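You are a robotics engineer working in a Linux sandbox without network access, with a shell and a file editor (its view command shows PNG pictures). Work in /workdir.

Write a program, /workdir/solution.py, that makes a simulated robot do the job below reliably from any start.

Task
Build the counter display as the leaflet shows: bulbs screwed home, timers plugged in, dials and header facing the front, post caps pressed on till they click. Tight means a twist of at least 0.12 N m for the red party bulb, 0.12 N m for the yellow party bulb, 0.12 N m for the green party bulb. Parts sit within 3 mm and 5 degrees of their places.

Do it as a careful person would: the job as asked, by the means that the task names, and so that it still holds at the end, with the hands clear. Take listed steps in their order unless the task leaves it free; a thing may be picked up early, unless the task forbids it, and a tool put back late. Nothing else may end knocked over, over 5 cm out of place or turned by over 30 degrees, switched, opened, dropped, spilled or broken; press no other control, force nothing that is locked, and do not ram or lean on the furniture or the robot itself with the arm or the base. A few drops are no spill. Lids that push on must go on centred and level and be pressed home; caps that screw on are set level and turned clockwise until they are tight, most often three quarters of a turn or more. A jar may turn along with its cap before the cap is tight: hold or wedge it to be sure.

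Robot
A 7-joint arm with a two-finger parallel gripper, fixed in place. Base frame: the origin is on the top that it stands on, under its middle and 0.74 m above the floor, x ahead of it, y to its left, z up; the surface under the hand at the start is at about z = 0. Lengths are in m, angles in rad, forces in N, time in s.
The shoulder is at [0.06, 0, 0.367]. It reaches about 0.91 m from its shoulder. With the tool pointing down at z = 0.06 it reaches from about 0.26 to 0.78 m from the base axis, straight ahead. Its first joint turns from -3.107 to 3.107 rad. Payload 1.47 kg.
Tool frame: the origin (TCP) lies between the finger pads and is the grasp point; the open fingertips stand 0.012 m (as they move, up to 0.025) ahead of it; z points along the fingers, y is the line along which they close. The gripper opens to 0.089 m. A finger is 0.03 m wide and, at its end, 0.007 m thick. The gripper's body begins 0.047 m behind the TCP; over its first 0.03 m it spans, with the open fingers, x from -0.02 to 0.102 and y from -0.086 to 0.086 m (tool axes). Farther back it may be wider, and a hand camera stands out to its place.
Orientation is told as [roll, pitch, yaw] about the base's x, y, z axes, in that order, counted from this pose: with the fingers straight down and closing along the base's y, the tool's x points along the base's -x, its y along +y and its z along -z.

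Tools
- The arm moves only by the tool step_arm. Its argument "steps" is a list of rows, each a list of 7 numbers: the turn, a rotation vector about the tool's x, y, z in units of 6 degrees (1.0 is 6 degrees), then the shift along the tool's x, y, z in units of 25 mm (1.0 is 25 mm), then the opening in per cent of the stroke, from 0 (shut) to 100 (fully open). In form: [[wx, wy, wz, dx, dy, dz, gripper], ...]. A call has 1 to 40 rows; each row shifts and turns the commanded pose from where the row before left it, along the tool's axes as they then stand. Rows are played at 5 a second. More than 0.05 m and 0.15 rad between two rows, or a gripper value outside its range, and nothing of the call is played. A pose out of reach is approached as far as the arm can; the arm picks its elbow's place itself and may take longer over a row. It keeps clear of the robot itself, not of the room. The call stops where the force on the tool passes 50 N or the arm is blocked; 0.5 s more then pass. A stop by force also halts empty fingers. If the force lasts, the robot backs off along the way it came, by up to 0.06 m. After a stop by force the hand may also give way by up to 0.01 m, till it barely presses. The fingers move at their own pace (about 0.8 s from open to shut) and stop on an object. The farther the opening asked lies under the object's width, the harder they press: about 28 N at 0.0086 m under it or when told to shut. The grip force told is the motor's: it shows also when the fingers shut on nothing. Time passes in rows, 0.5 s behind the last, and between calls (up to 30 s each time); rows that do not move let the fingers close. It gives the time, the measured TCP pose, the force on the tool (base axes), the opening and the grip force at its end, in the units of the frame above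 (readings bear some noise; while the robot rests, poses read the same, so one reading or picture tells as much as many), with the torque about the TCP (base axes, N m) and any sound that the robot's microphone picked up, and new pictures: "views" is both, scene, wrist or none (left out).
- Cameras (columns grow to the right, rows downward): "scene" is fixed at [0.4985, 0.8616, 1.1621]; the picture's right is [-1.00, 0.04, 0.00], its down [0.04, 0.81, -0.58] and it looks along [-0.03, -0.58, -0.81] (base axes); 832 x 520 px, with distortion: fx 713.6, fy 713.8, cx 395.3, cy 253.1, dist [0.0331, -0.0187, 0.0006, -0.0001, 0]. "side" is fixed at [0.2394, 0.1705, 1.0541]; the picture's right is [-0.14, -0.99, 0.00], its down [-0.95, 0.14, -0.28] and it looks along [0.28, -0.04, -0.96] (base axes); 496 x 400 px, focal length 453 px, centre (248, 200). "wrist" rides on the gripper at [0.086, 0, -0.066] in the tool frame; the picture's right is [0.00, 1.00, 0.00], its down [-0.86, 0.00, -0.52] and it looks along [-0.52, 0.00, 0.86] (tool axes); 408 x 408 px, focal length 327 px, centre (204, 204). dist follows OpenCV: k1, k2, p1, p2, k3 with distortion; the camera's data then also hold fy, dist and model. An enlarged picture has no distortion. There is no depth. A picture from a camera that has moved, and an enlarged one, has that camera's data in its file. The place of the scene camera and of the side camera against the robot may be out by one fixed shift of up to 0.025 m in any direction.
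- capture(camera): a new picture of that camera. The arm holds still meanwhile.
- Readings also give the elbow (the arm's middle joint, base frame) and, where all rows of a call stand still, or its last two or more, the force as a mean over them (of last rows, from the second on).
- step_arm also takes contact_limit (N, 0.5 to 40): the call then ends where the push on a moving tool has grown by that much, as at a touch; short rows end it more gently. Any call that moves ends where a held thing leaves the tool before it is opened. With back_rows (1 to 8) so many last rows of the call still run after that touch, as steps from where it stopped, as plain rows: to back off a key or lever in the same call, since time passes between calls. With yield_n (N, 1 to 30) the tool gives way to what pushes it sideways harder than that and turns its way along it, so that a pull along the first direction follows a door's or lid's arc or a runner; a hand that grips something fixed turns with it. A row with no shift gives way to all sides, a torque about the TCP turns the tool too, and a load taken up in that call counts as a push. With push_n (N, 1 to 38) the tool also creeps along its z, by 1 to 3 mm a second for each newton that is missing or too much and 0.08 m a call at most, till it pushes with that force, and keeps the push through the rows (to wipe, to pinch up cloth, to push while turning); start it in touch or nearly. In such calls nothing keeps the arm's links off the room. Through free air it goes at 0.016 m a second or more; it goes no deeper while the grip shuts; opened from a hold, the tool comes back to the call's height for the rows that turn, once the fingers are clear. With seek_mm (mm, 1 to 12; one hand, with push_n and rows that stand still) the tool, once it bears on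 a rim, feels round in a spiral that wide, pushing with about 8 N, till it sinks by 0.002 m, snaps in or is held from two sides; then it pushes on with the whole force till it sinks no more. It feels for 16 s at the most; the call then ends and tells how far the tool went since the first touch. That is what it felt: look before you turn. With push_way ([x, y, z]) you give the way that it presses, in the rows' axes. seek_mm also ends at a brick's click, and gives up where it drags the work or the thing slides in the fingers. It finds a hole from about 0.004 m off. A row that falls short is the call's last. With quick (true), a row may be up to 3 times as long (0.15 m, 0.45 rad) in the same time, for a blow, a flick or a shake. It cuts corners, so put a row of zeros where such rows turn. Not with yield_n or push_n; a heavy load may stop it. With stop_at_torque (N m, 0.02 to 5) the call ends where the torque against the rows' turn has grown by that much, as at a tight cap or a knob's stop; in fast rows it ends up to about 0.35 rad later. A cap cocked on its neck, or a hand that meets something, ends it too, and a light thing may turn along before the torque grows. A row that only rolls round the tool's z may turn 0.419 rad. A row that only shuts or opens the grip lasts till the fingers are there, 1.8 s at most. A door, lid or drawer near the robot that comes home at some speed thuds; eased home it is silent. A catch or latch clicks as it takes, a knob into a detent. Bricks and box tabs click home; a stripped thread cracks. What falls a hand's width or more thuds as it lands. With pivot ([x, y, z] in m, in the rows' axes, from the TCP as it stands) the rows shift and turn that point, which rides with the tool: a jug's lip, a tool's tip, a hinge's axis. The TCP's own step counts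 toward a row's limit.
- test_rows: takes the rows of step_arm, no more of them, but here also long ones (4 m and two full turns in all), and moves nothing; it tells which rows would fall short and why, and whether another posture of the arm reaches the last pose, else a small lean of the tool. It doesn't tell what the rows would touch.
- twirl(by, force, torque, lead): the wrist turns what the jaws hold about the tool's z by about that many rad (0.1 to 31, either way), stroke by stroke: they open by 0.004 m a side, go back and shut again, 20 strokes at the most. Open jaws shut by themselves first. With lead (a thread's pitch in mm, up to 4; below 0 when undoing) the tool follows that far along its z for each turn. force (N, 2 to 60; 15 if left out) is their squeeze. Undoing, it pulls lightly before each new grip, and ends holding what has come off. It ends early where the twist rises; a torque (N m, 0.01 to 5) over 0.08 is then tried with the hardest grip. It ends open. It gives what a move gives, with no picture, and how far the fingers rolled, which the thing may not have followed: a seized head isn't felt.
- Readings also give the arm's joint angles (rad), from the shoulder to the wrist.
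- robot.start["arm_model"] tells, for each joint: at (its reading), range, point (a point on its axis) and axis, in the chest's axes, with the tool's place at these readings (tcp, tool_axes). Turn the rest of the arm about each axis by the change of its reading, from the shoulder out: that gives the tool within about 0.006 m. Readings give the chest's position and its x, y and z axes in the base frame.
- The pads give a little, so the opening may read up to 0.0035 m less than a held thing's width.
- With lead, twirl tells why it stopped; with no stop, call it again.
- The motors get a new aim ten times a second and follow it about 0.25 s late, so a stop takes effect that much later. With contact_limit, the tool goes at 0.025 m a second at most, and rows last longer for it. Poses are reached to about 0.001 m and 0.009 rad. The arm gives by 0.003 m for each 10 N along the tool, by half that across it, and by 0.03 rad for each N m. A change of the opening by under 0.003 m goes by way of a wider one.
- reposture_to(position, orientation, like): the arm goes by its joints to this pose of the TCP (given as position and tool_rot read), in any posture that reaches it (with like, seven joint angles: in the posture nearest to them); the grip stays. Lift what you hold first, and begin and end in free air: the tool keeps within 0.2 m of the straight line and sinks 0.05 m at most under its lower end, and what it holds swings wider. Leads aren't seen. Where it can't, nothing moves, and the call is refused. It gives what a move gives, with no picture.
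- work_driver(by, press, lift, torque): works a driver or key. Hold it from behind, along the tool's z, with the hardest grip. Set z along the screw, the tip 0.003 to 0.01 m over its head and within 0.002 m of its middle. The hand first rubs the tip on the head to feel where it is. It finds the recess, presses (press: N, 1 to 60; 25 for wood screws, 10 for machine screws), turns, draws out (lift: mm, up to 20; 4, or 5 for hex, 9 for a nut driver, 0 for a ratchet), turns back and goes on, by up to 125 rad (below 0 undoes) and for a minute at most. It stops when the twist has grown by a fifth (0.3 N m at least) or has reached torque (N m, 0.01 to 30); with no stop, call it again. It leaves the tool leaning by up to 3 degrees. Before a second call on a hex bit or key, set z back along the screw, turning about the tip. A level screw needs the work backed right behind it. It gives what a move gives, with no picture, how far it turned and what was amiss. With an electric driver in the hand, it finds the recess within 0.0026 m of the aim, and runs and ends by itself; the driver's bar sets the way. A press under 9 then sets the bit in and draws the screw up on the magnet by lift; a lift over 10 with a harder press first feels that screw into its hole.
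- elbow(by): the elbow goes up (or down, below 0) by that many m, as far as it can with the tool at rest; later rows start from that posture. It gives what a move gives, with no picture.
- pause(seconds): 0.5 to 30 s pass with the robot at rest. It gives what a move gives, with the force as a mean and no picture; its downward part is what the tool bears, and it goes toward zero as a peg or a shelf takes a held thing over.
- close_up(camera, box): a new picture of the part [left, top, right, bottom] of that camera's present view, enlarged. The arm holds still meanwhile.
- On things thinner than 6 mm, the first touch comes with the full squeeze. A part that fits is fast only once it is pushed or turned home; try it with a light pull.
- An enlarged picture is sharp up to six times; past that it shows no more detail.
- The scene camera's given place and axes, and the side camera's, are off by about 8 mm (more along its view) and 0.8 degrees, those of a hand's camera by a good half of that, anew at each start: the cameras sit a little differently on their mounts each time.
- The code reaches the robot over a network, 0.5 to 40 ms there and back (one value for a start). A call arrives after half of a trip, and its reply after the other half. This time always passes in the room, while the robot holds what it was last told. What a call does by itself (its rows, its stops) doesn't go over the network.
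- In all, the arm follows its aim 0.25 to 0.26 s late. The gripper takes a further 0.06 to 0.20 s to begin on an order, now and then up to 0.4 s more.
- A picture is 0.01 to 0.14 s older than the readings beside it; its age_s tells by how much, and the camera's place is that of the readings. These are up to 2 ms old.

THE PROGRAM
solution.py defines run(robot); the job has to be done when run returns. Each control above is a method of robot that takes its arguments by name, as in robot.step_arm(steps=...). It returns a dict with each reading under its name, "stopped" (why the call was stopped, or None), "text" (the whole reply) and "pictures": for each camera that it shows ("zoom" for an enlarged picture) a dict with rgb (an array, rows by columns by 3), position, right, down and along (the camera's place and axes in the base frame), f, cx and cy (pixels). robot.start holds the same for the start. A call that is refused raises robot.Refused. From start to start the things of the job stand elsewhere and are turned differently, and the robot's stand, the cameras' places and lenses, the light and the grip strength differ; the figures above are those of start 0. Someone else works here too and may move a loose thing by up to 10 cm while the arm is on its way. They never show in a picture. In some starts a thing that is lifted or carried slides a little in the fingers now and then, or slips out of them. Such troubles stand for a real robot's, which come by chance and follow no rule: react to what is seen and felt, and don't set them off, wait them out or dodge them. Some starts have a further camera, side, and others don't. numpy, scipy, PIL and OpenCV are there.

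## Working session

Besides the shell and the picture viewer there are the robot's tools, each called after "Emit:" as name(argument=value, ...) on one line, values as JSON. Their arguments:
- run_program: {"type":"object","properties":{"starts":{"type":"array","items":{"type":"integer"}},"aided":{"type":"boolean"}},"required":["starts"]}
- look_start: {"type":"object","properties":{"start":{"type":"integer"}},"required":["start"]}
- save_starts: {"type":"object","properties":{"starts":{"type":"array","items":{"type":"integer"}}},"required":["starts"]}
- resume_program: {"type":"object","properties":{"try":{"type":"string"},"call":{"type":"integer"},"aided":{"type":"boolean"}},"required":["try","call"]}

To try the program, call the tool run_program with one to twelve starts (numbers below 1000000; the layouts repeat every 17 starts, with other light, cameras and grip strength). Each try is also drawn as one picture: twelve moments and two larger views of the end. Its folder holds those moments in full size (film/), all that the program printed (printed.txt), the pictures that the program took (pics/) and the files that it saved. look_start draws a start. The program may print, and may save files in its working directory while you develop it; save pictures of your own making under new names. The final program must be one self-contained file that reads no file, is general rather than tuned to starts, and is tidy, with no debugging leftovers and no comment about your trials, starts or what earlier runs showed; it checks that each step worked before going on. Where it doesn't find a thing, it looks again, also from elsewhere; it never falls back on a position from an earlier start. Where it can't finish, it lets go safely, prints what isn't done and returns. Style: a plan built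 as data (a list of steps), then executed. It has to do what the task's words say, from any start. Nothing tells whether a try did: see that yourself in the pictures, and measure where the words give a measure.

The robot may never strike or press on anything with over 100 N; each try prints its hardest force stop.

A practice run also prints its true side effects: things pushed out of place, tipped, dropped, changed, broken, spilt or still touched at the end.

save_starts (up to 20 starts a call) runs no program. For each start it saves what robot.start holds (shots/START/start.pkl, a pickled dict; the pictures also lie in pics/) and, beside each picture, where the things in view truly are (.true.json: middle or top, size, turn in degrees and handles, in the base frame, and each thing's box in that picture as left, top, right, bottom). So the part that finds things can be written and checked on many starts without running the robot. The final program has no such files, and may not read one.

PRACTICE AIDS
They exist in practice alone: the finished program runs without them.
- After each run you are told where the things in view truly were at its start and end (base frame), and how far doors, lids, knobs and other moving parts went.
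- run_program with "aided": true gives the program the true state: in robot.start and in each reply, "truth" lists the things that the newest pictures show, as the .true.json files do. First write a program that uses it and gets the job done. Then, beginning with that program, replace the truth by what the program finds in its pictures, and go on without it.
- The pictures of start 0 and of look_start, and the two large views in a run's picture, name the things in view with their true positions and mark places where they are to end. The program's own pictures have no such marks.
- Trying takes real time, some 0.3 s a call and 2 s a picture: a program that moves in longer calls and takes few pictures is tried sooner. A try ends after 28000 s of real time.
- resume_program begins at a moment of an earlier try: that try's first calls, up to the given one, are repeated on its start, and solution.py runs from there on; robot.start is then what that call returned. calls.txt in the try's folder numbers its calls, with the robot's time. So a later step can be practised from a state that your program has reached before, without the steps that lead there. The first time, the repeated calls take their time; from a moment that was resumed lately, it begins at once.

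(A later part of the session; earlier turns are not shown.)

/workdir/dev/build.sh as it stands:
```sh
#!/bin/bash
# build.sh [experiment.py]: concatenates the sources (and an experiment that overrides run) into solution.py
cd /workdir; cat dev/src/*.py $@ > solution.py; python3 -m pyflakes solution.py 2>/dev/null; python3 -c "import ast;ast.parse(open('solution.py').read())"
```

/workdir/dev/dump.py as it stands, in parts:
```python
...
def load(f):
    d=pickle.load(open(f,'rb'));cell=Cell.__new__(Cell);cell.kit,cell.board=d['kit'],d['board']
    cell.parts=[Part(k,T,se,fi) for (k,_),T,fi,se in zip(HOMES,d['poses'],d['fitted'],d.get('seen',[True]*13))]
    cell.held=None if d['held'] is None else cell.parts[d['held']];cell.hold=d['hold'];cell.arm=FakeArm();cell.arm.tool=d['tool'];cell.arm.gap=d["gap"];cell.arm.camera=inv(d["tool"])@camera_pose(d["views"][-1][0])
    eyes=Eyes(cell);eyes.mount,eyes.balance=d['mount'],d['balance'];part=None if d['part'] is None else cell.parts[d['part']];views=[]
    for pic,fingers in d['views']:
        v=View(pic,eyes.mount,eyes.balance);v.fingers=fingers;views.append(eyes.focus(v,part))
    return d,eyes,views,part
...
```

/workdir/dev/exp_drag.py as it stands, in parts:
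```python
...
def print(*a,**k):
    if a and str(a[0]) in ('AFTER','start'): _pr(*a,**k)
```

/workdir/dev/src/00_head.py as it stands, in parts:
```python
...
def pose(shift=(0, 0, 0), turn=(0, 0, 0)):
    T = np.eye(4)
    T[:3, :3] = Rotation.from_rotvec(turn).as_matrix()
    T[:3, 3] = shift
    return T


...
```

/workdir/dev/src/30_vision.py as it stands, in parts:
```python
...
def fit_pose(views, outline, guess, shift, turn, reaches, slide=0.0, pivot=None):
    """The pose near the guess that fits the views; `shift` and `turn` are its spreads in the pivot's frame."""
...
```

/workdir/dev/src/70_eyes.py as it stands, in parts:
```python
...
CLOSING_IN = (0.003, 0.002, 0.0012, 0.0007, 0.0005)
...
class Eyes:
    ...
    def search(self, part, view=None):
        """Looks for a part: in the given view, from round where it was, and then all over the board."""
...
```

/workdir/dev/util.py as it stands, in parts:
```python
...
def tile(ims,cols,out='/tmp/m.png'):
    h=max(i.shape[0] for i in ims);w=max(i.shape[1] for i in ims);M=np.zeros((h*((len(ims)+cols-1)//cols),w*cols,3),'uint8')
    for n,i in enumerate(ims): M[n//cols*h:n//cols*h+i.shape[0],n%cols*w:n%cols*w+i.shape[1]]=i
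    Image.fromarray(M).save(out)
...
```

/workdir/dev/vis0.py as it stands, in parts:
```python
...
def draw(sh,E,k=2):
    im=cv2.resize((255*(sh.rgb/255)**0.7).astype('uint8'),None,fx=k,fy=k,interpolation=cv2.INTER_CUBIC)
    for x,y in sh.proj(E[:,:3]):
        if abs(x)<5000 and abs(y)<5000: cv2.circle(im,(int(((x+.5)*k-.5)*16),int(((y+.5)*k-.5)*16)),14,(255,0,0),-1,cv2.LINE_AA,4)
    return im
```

```bash
cd /workdir; awk '/== stand up the right/,/== slide in/' runs/063_start255/printed.txt | cut -c1-150 | grep -v '^ spot.*False\|^ find.*False' | head -90; cat dev/src/60_cell.py | sed -n 1,110p
```

```text
== stand up the right post call 412 t=646
 choose 414  lean 11 seat 12 roll 0 w 16 
 spot 418 grooved post True err [ 0.1 -0.4 -0.6] yaw -2 tilt 0.0/0 sup 0.82 n 67
  ~heard 423 step_arm thud
  ~moved 423 step_arm t=662 grooved post [-323.  131.  188.] -> [-232.  226.   17.] yaw -137.0 93.0 tilt 90 tcp [-157.  151.  321.]
DROP 423 at [-153.  123.  159.]
stand up the right post: by hand
 study 428 - 434 grooved post True at [-193.  196.   35.] views 3 err [-1.3  1.9  0. ] yaw 91 tilt 90.0/90 sup 0.64 n 181 cpu 8
 find 428 grooved post True err [-1.3  1.9  0. ] yaw 91 tilt 90.0/90 cpu 8.2
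 choose 436  lean 0 seat 90 roll 0 w 16 stopover [-203.   97.   17.] tilt 89
 spot 439 grooved post True err [-1.3  1.7 -0.1] yaw -110 tilt 90.0/90 sup 0.79 n 57
 hold 445 foot shift [ 0.4 -0.3  4.4] turn [-0.  -1.6 -0.1] err [-1.6 -3.  -1.9] yaw 96 tilt 88.8/90 sup 0.61 n 41
  touch 448 foot [-203.1   99.5   16.4] goal [-203.7   98.4    7. ] F [ 0.4 -0.5 -0. ] M [ 3.5 -0.7  1. ] 
 choose 452  lean 30 seat 60 roll 0 w 16 
 spot 456 grooved post True err [-1.9 -3.1 -0. ] yaw -84 tilt 90.0/90 sup 0.74 n 50
 hold 464 foot shift [-0.9  0.3  0.4] turn [-0.  -0.2 -0. ] err [ 0.1 -0.6 -3.5] yaw 90 tilt 0.3/180 sup 0.71 n 42
  touch 467 foot [120.   64.5  67.3] goal [120.  66.  52.] F [-0.7  0.  -1.2] M [ 2.1 -0.7 -1. ] 
 sunk 469 38.7 of 35.0
 confirm 478 False views 3 18.08 err [ 1.2 -0.4 -1.9] yaw 0 tilt 0.1/180 true off [-1.2  0.3  0.5] sup 0.60 n 181
stand up the right post: it does not sit in its place
 choose 480  lean 0 seat 0 roll 0 w 16 
 study 484 - 490 grooved post False at [26. 63. 35.] views 3 err [ 1.2 -0.4 -1.9] yaw 0 tilt 0.1/180 sup 0.72 n 182 cpu 2
 study 493 - 499 grooved post False at [143. 142.  35.] views 3 err [ 1.2 -0.4 -1.9] yaw 0 tilt 0.1/180 sup 0.64 n 161 cpu 7
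 spot 503 grooved post True err [ 0.   0.  -0.5] yaw -2 tilt 0.8/180 sup 0.65 n 70
 choose 505  lean 1 seat 0 roll 0 w 16 
 spot 509 grooved post True err [ 1.   0.7 -0.6] yaw 1 tilt 0.7/180 sup 0.77 n 82
 hold 516 foot shift [ 0.5 -1.1 13.7] turn [ 0.4  0.8 -0. ] err [  0.8  -0.9 -13.9] yaw 0 tilt 1.0/179 sup 0.52 n 77
 hold 519 foot shift [-0.1 -0.   0.1] turn [0. 0. 0.] err [  1.4  -0.9 -13.4] yaw 0 tilt 0.3/180 sup 0.69 n 105
 sunk 524 46.9 of 35.0
 hold 527 foot shift [2.2 0.5 0.2] turn [-0.2  1.   0. ] err [  1.4  -0.  -14.2] yaw 0 tilt 1.2/179 sup 0.68 n 102
 sunk 532 46.9 of 35.0
 hold 535 foot shift [ 1.4  1.7 -0.4] turn [-0.6  0.4  0. ] err [  1.   -0.2 -13.5] yaw 0 tilt 0.6/179 sup 0.65 n 98
 sunk 540 46.3 of 35.0
 hold 545 foot shift [ 2.1 -0.7 -0. ] turn [ 0.2  0.5 -0. ] err [  0.6  -1.  -13.6] yaw 0 tilt 0.4/179 sup 0.66 n 99
  touch 548 foot [120.2  66.1  30.6] goal [119.8  65.9  24.9] F [-0.3 -0.3 -2.1] M [-2.1  3.5  1. ] 
  ~moved 549 step_arm t=876 grooved post [121.  67. 133.] -> [120.  66. 124.] yaw -45.0 -45.0 tilt 180 tcp [122.  72. 208.]
stand up the right post: it does not find its seat
 choose 552  lean 1 seat 0 roll 0 w 16 
 study 556 - 562 grooved post False at [30. 60. 35.] views 3 err [ 1.4  1.  -0.6] yaw 0 tilt 0.8/180 sup 0.69 n 174 cpu 2
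 study 565 - 571 grooved post False at [143. 141.  35.] views 3 err [ 1.4  1.  -0.6] yaw 0 tilt 0.8/180 sup 0.58 n 148 cpu 8
 study 575 - 577 grooved post False at [266.  29.  35.] views 1 err [ 1.4  1.  -0.6] yaw 0 tilt 0.8/180 sup 0.71 n 12 cpu 1
 study 585 - 591 grooved post False at [-453.  -83.   35.] views 3 err [ 1.4  1.  -0.6] yaw 0 tilt 0.8/180 sup 0.00 n 0 cpu 10
 study 591 - 593 grooved post False at [-295.  -47.   35.] views 1 err [ 1.4  1.  -0.6] yaw 0 tilt 0.8/180 sup 0.00 n 0 cpu 1
 spot 597 grooved post True err [-0.5  0.8 -0.6] yaw 0 tilt 0.7/180 sup 0.69 n 72
 choose 599  lean 1 seat 0 roll 0 w 16 
 study 603 - 609 grooved post False at [33. 60. 35.] views 3 err [-0.5  0.8 -0.6] yaw 0 tilt 0.7/180 sup 0.70 n 186 cpu 2
 study 612 - 618 grooved post False at [145. 141.  35.] views 3 err [-0.5  0.8 -0.6] yaw 0 tilt 0.7/180 sup 0.65 n 170 cpu 8
 study 622 - 624 grooved post False at [266.  30.  35.] views 1 err [-0.5  0.8 -0.6] yaw 0 tilt 0.7/180 sup 0.38 n 6 cpu 1
 study 632 - 638 grooved post False at [-453.  -84.   35.] views 3 err [-0.5  0.8 -0.6] yaw 0 tilt 0.7/180 sup 0.00 n 0 cpu 9
 study 638 - 640 grooved post False at [-297.  -48.   35.] views 1 err [-0.5  0.8 -0.6] yaw 0 tilt 0.7/180 sup 0.00 n 0 cpu 1
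 spot 644 grooved post True err [ 0.   1.1 -0.6] yaw 0 tilt 0.9/180 sup 0.71 n 74
 choose 646  lean 1 seat 0 roll 0 w 16 
 study 650 - 656 grooved post False at [36. 61. 35.] views 3 err [ 0.   1.1 -0.6] yaw 0 tilt 0.9/180 sup 0.64 n 167 cpu 1
 study 659 - 665 grooved post False at [144. 142.  35.] views 3 err [ 0.   1.1 -0.6] yaw 0 tilt 0.9/180 sup 0.57 n 152 cpu 7
 study 669 - 671 grooved post False at [260.  31.  35.] views 1 err [ 0.   1.1 -0.6] yaw 0 tilt 0.9/180 sup 0.61 n 11 cpu 0
 study 679 - 685 grooved post False at [-453.  -83.   35.] views 3 err [ 0.   1.1 -0.6] yaw 0 tilt 0.9/180 sup 0.00 n 0 cpu 6
 study 685 - 687 grooved post False at [-297.  -45.   35.] views 1 err [ 0.   1.1 -0.6] yaw 0 tilt 0.9/180 sup 0.00 n 0 cpu 1
 study 691 - 697 grooved post True at [160.  38.  35.] views 3 err [ 1.1 -0.5 38.1] yaw 0 tilt 179.9/180 sup 0.64 n 221 cpu 6
 find 691 grooved post True err [ 1.1 -0.5 38.1] yaw 0 tilt 179.9/180 cpu 6.5
 choose 699  lean 65 seat 115 roll 0 w 16 stopover [-203.   97.   17.] tilt 89
 study 703 - 706 grooved post False at [288. 172.  35.] views 1 err [ 1.1 -0.5 38.1] yaw 0 tilt 179.9/180 sup 0.00 n 0 cpu 1
 study 709 - 716 grooved post False at [143. 142.  35.] views 3 err [ 1.1 -0.5 38.1] yaw 0 tilt 179.9/180 sup 0.55 n 172 cpu 6
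 study 718 - 725 grooved post False at [50. 55. 35.] views 3 err [ 1.1 -0.5 38.1] yaw 0 tilt 179.9/180 sup 0.54 n 172 cpu 1
 spot 727 grooved post True err [-2.9  1.1 38.1] yaw -3 tilt 179.9/180 sup 0.65 n 72
 choose 729  lean 65 seat 115 roll 0 w 16 stopover [-203.   97.   17.] tilt 89
  ~moved 735 step_arm t=1189 grooved post [120.  66. 124.] -> [115.  67. 163.] yaw -47.0 -47.0 tilt 180 tcp [114.  45. 212.]
  ~moved 736 step_arm t=1198 grooved post [115.  67. 163.] -> [-94. 193. 304.] yaw -47.0 -143.0 tilt 87 tcp [-124.  153.  322.]
  ~moved 737 step_arm t=1199 grooved post [-94. 193. 304.] -> [-112.  187.  306.] yaw -143.0 157.0 tilt 91 tcp [-147.  152.  328.]
  ~heard 738 step_arm thud
  ~moved 738 step_arm t=1202 grooved post [-112.  187.  306.] -> [-112.  185.   17.] yaw 157.0 -22.0 tilt 90 tcp [-147.  154.   79.]
stand up the right post: the part has left the fingers
  ~stopped 739 step_arm stopped in row 1: the held thing left the tool; the commanded pose is now the measured one
 study 747 - 753 grooved post True at [-129.  166.   35.] views 3 err [ 0.9 -0.9  0. ] yaw -71 tilt 90.0/90 sup 0.63 n 177 cpu 7
 find 747 grooved post True err [ 0.9 -0.9  0. ] yaw -71 tilt 90.0/90 cpu 7.2
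 choose 755  lean 25 seat 65 roll 0 w 16 
 spot 758 grooved post True err [ 0.1 -1.3  0. ] yaw -76 tilt 90.0/90 sup 0.77 n 66
 hold 768 foot shift [ 0.   0.1 -0.7] turn [ 0.   0.5 -0. ] err [-0.6  0.1  0.3] yaw 0 tilt 0.6/0 sup 0.97 n 37
 sunk 773 35.2 of 35.0
 confirm 778 True views 1 0.11 err [ 1.1 -0.4 -0.3] yaw 1 tilt 0.0/0 true off [-1.2  0.3  0.5] sup 0.62 n 70
== slide in the header call 778 t=1269
# ---------------------------------------------------------------- finding postures and ways between them

@dataclass
class Exit:
    """Straight moves that lead from a pose into the open, and the posture there."""
    path: list
    q: np.ndarray
    length: float


class Cell:
    """The arm among the things around it."""

    def __init__(self, arm):
        self.arm, self.chain = arm, arm.chain
        self.kit = self.board = None
        self.parts = []
        self.held = self.hold = None
        self.misses = []

    def carry(self, part, hold):
        """Notes which part is in the hand, if any, and its pose in the tool frame."""
        self.held, self.hold = part, hold
        self.arm.load = NO_LOAD if part is None else np.c_[apply(hold, part.kind.balls[:, :3]), part.kind.balls[:, 3]]

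    def part_blocks(self, without=None, doubtful=False):
        return [piece for part in self.parts if (part.seen or doubtful) and part is not without
                for piece in moved(part.pose, part.kind.blocks)]

    def blocks(self, without=None):
        """All that the arm must keep clear of, but for one part; that is the held one unless another is named."""
        found = STAND + [TABLE]
        if self.kit is not None:
            found += moved(self.kit, PLINTH) + moved(self.board, BOARD + BACKDROP)
        return found + self.part_blocks(without or self.held, doubtful=True)

    def props(self, part, level):
        """What rises above a level, but for the part itself."""
        return [piece for piece in self.blocks(part) if top_of([piece]) > level + 0.002]

    def level(self, point):
        """The height of the surface under a point."""
        timers = [moved(part.pose, Timer.blocks)[0] for part in self.parts if part.fitted and type(part.kind) is Timer]
        for B, half, rounding in timers + moved(self.kit, TERRACES) + moved(self.board, BOARD[:1]):
            if (np.abs(apply(inv(B), point)) < half + rounding)[:2].all():
                return B[2, 3] + half[2] + rounding
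        return 0.0

    def is_near_board(self, point):
        x, y, _ = apply(inv(self.board), point)
        return abs(x) < 0.5 and -0.35 < y < 0.28

    def free_spots(self, part, count=3):
        """Poses, with all headings, at those few places on the board that have the most room round them."""
        spots = np.array(grid(np.arange(-0.36, 0.37, 0.02), np.arange(-0.04, 0.19, 0.02), [0.02], 0))
        spots = apply(self.board, spots[:, :3])
        gaps = np.min([distances(spots, *piece) for piece in self.props(part, BOARD_TOP)], axis=0)
        found = []
        for _ in range(count):
            found.append(spots[gaps.argmax()] * (1, 1, 0) + BOARD_TOP * Z)
            gaps[norm(spots - found[-1], axis=1) < 0.1] = -1
        return np.array([pose(spot) @ turn for spot in found for turn in turns(12)])

    def free_racks(self, part):
        """Poses in which the part can be stood up on the board."""
        return np.array([T for T in (self.board @ rack for rack in part.kind.racks)
                         if all(other is part or norm(other.place - T[:3, 3]) > 0.045 for other in self.parts)])

    def move_kit(self, kit):
        """Notes the plinth's new pose; what is fitted to it goes along."""
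        for part in self.parts:
            if part.fitted:
                part.pose = kit @ inv(self.kit) @ part.pose
        self.kit = kit

    def rate(self, paths, balls, blocks, margin=0.0):
        """What each short path of tool poses (n, m, 4, 4) costs; infinite if it is out of reach or not free.

        It costs more near poses in which the hand has fared badly.
        """
        costs, gaps = np.full(len(paths), np.inf), np.ones(len(paths))
        free = np.flatnonzero(tilt_of(paths[:, 0] @ DOWN) < 65 * DEG)
        for i in range(paths.shape[1]):
            gaps[free] = np.minimum(gaps[free], room(paths[free, i], balls, blocks))
            free = free[gaps[free] > margin]
        if len(free):
            q, reached, cost = None, True, 0
            for i in range(paths.shape[1]):
                q, there = self.chain.solve(paths[free, i], q)
                reached &= there & (clearance(*self.chain.body(q, NO_LOAD), blocks) > 0.01)
                cost = np.maximum(cost, self.chain.awkwardness(q))
            cost += 0.03 * np.abs(q - self.arm.q).sum(1) + 2 * ramp(gaps[free], margin + 0.008, margin) ** 2
            for miss, weight in self.misses:
                cost += weight * ramp((norm(paths[free, :, :3] - miss[:3], axis=2) @ (0.1, 0, 0.1, 1)).min(1), 0.12, 0)
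            costs[free] = np.where(reached, cost, np.inf)
        return costs

    def open_to(self, opening):
        """Sets the opening of the empty hand, first drawing it back if the fingers would meet something."""
        arm = self.arm
        if abs(opening - arm.opening) > 0.001:
            balls = np.vstack([finger_balls(gap) for gap in np.linspace(arm.gap, opening, 5)])
            for _ in range(3):
                if room(arm.tool[None], balls, self.blocks())[0] < 0.005:
                    arm.glide(arm.tool @ pose(-0.025 * Z))
            arm.set_opening(opening)

    def exits(self, T, q, balls, blocks):
        """Ways up from a pose, and from there in or out, that end in a posture fit to sweep the joints from."""
        outward = unit((T[:3, 3] - self.chain.shoulder) * (1, 1, 0))
```

```bash
cd /workdir; grep -h '~slide' runs/0[456]*/printed.txt | awk '{print}' | python3 -c "
import sys,re,numpy as np,collections
D=collections.defaultdict(list)
for l in sys.stdin:
    m=re.search(r'\d+ \w+ (.*) \[(.*)\]',l);D[m.group(1).split()[-1]].append(round(np.linalg.norm(np.array(m.group(2).split(),float))))
for k,v in D.items(): print(k,sorted(v)[::-1][:25],len(v))
"; grep -H '^ hold' runs/04[35]*/printed.txt runs/05[1-9]*/printed.txt runs/06*/printed.txt | python3 -c "
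import sys,re,numpy as np
n=0
for l in sys.stdin:
    m=re.search(r'err \[(.*?)\]',l)
    if not m: continue
    n+=1;e=np.array(m.group(1).split(),float)
    if np.linalg.norm(e)>4.5: print(re.sub(' +',' ',l.strip())[5:170])
print(n)
"
```

```text
board [8, 8, 8, 7, 6, 5, 4, 4, 3, 3] 10
timer [9, 9, 8, 8, 7, 7, 7, 7, 6, 6, 6, 6, 5, 5, 5, 5, 4, 4, 4, 4, 4, 4, 4, 4, 3] 37
post [7, 6, 5, 4, 4, 4, 4, 3, 3, 3, 3, 3, 3, 3, 3, 3] 16
ticket [38, 16, 7, 5, 5, 4, 4, 4, 4, 4, 4, 4, 4, 4, 3, 3, 3, 3, 3, 3, 3, 3, 3] 23
cap [5] 1
bulb [20, 16, 14, 11, 11, 10, 10, 10, 9, 3, 3, 3] 12
043_start164/printed.txt: hold 347 foot shift [ 7.7 -1.2 1.4] turn [ 0.2 3.1 -0.1] err [ 6.2 0.5 -1.4] yaw 0 tilt 2.9/2 sup 0.54 n 63
043_start170/printed.txt: hold 399 foot shift [-2.5 0.2 -0.2] turn [ 0. -4. -0.1] err [-2.6 -3. -2.5] yaw 0 tilt 94.2/94 sup 0.95 n 37
043_start170/printed.txt: hold 451 foot shift [16.7 -3.4 -4.7] turn [ 0.6 3. -0.1] err [13.7 2.1 3.9] yaw 0 tilt 3.1/1 sup 0.55 n 57
043_start170/printed.txt: hold 454 foot shift [ 1.9 -0.2 -0.1] turn [ 0.1 0.6 -0.1] err [15.5 1.6 3. ] yaw 0 tilt 0.8/4 sup 0.56 n 66
052_start220/printed.txt: hold 120 foot shift [0. 0. 0.] turn [ 0. 0. -0.] err [ 4.8 -0.5 -1.2] yaw - tilt 73.0/74 sup 0.20 n 15
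052_start220/printed.txt: hold 488 foot shift [-29. -1.9 19. ] turn [ 0.2 -10.6 -0.2] err [-17.4 1.2 3.5] yaw -90 tilt 10.5/0 sup 0.40 n 54
052_start220/printed.txt: hold 491 foot shift [0. 0. 0.] turn [-0. -0. -0.] err [-17.4 0.7 -1. ] yaw -90 tilt 0.6/10 sup 0.47 n 50
052_start223/printed.txt: hold 336 foot shift [17.3 0.1 -5. ] turn [ 0.1 18.8 -0.1] err [ 0.9 7.5 -3.8] yaw 0 tilt 18.7/8 sup 0.74 n 50
052_start223/printed.txt: hold 347 foot shift [11. -0.2 -3.6] turn [ 0.1 16.3 -0.1] err [ 0.3 1.9 -5.8] yaw 0 tilt 16.1/6 sup 0.47 n 58
052_start223/printed.txt: hold 352 foot shift [0. 0.2 0.1] turn [-0. -0.1 0. ] err [-2.9 5.5 0.8] yaw 0 tilt 89.9/80 sup 0.79 n 48
052_start224/printed.txt: hold 219 foot shift [-3.6 -0.2 -0.4] turn [ 0. -7.2 -0. ] err [ 2.3 1.2 -4.6] yaw -1 tilt 90.0/90 sup 0.47 n 40
061_start241/printed.txt: hold 261 foot shift [-0.5 0.1 5.1] turn [-0. 4.1 0. ] err [-4.9 -2. -3.6] yaw -1 tilt 90.2/90 sup 0.70 n 31
061_start241/printed.txt: hold 430 foot shift [ 1.7 1.9 -2.1] turn [-0.1 20. 0. ] err [ -6. 2.7 -27.5] yaw 89 tilt 110.5/91 sup 0.32 n 24
061_start243/printed.txt: hold 41 foot shift [27.7 -7.6 5.9] turn [ 7.8 33.6 1.3] err [-2.3 -2.3 -8.1] yaw - tilt 34.6/33 sup 0.57 n 89
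061_start246/printed.txt: hold 448 foot shift [ 9.7 -2. 1.8] turn [ 0.4 3.4 -0. ] err [10.1 1.1 0. ] yaw 0 tilt 3.6/2 sup 0.55 n 64
061_start246/printed.txt: hold 451 foot shift [-0.3 0.2 -0. ] turn [-0. -0. -0.] err [ 9.4 0.7 -0.1] yaw 1 tilt 0.2/6 sup 0.47 n 55
061_start250/printed.txt: hold 734 foot shift [0. 0. 0.] turn [0. 0. 0.] err [ 2.6 0.6 38.8] yaw 179 tilt 89.7/90 sup 0.12 n 9
063_start255/printed.txt: hold 516 foot shift [ 0.5 -1.1 13.7] turn [ 0.4 0.8 -0. ] err [ 0.8 -0.9 -13.9] yaw 0 tilt 1.0/179 sup 0.52 n 77
063_start255/printed.txt: hold 519 foot shift [-0.1 -0. 0.1] turn [0. 0. 0.] err [ 1.4 -0.9 -13.4] yaw 0 tilt 0.3/180 sup 0.69 n 105
063_start255/printed.txt: hold 527 foot shift [2.2 0.5 0.2] turn [-0.2 1. 0. ] err [ 1.4 -0. -14.2] yaw 0 tilt 1.2/179 sup 0.68 n 102
063_start255/printed.txt: hold 535 foot shift [ 1.4 1.7 -0.4] turn [-0.6 0.4 0. ] err [ 1. -0.2 -13.5] yaw 0 tilt 0.6/179 sup 0.65 n 98
063_start255/printed.txt: hold 545 foot shift [ 2.1 -0.7 -0. ] turn [ 0.2 0.5 -0. ] err [ 0.6 -1. -13.6] yaw 0 tilt 0.4/179 sup 0.66 n 99
063_start258/printed.txt: hold 277 foot shift [ 2.8 -1.1 -2.8] turn [-0.1 2.6 0.2] err [-1.9 28.2 -0. ] yaw -1 tilt 2.5/2 sup 0.40 n 48
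909
```

```bash
cd /workdir; bash dev/build.sh; cd dev; export OMP_NUM_THREADS=1; ls ../runs/063_start258/ | grep 'd02[67]'; cat > t_tmp.py <<'E'
from dump import *
ims=[]
for f in ['063_start258/d0267*','063_start258/d0271*','063_start258/d0277*']:
    d,eyes,views,part=load(glob.glob('/workdir/runs/'+f)[0])
    T=part.pose if d['held'] is None else d['tool']@d['hold']
    ims.append(draw(views[0],[(part.kind.outline,T)]))
d,eyes,views,part=load(glob.glob('/workdir/runs/063_start255/d043*study*')[0])
ims+=[draw(v,[(part.kind.outline,part.pose)]) for v in views]
for L in part.kind.lookalike:
    g=part.pose@L;r=fit_pose(views,part.kind.outline,g,0.01,0.2,CLOSING_IN,pivot=g@pose(part.kind.anchor))[1];print(g[:3,0].round(1),g[:3,2].round(1),'%.2f %d %.1f'%(r.support,r.count,r.merit))
tile(ims,3)
E
python3 t_tmp.py
```

```text
d0267_spot4.pkl
d0271_spot4.pkl
d0277_hold4.pkl
[-0. -0. -1.] [-1.  -0.1  0. ] 0.73 205 150.1
[ 0.1 -1.  -0. ] [-1.  -0.1  0. ] 0.63 195 123.5
[ 0. -0.  1.] [-1.  -0.1  0. ] 0.57 209 120.0
[-0.1  1.   0. ] [-1.  -0.1  0. ] 0.62 192 119.7
[0. 0. 1.] [ 1.   0.1 -0. ] 0.54 198 106.5
[ 0.1 -1.   0. ] [ 1.   0.1 -0. ] 0.53 163 86.3
[-0. -0. -1.] [ 1.   0.1 -0. ] 0.68 189 129.4
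[-0.1  1.  -0. ] [ 1.   0.1 -0. ] 0.64 196 124.7
```

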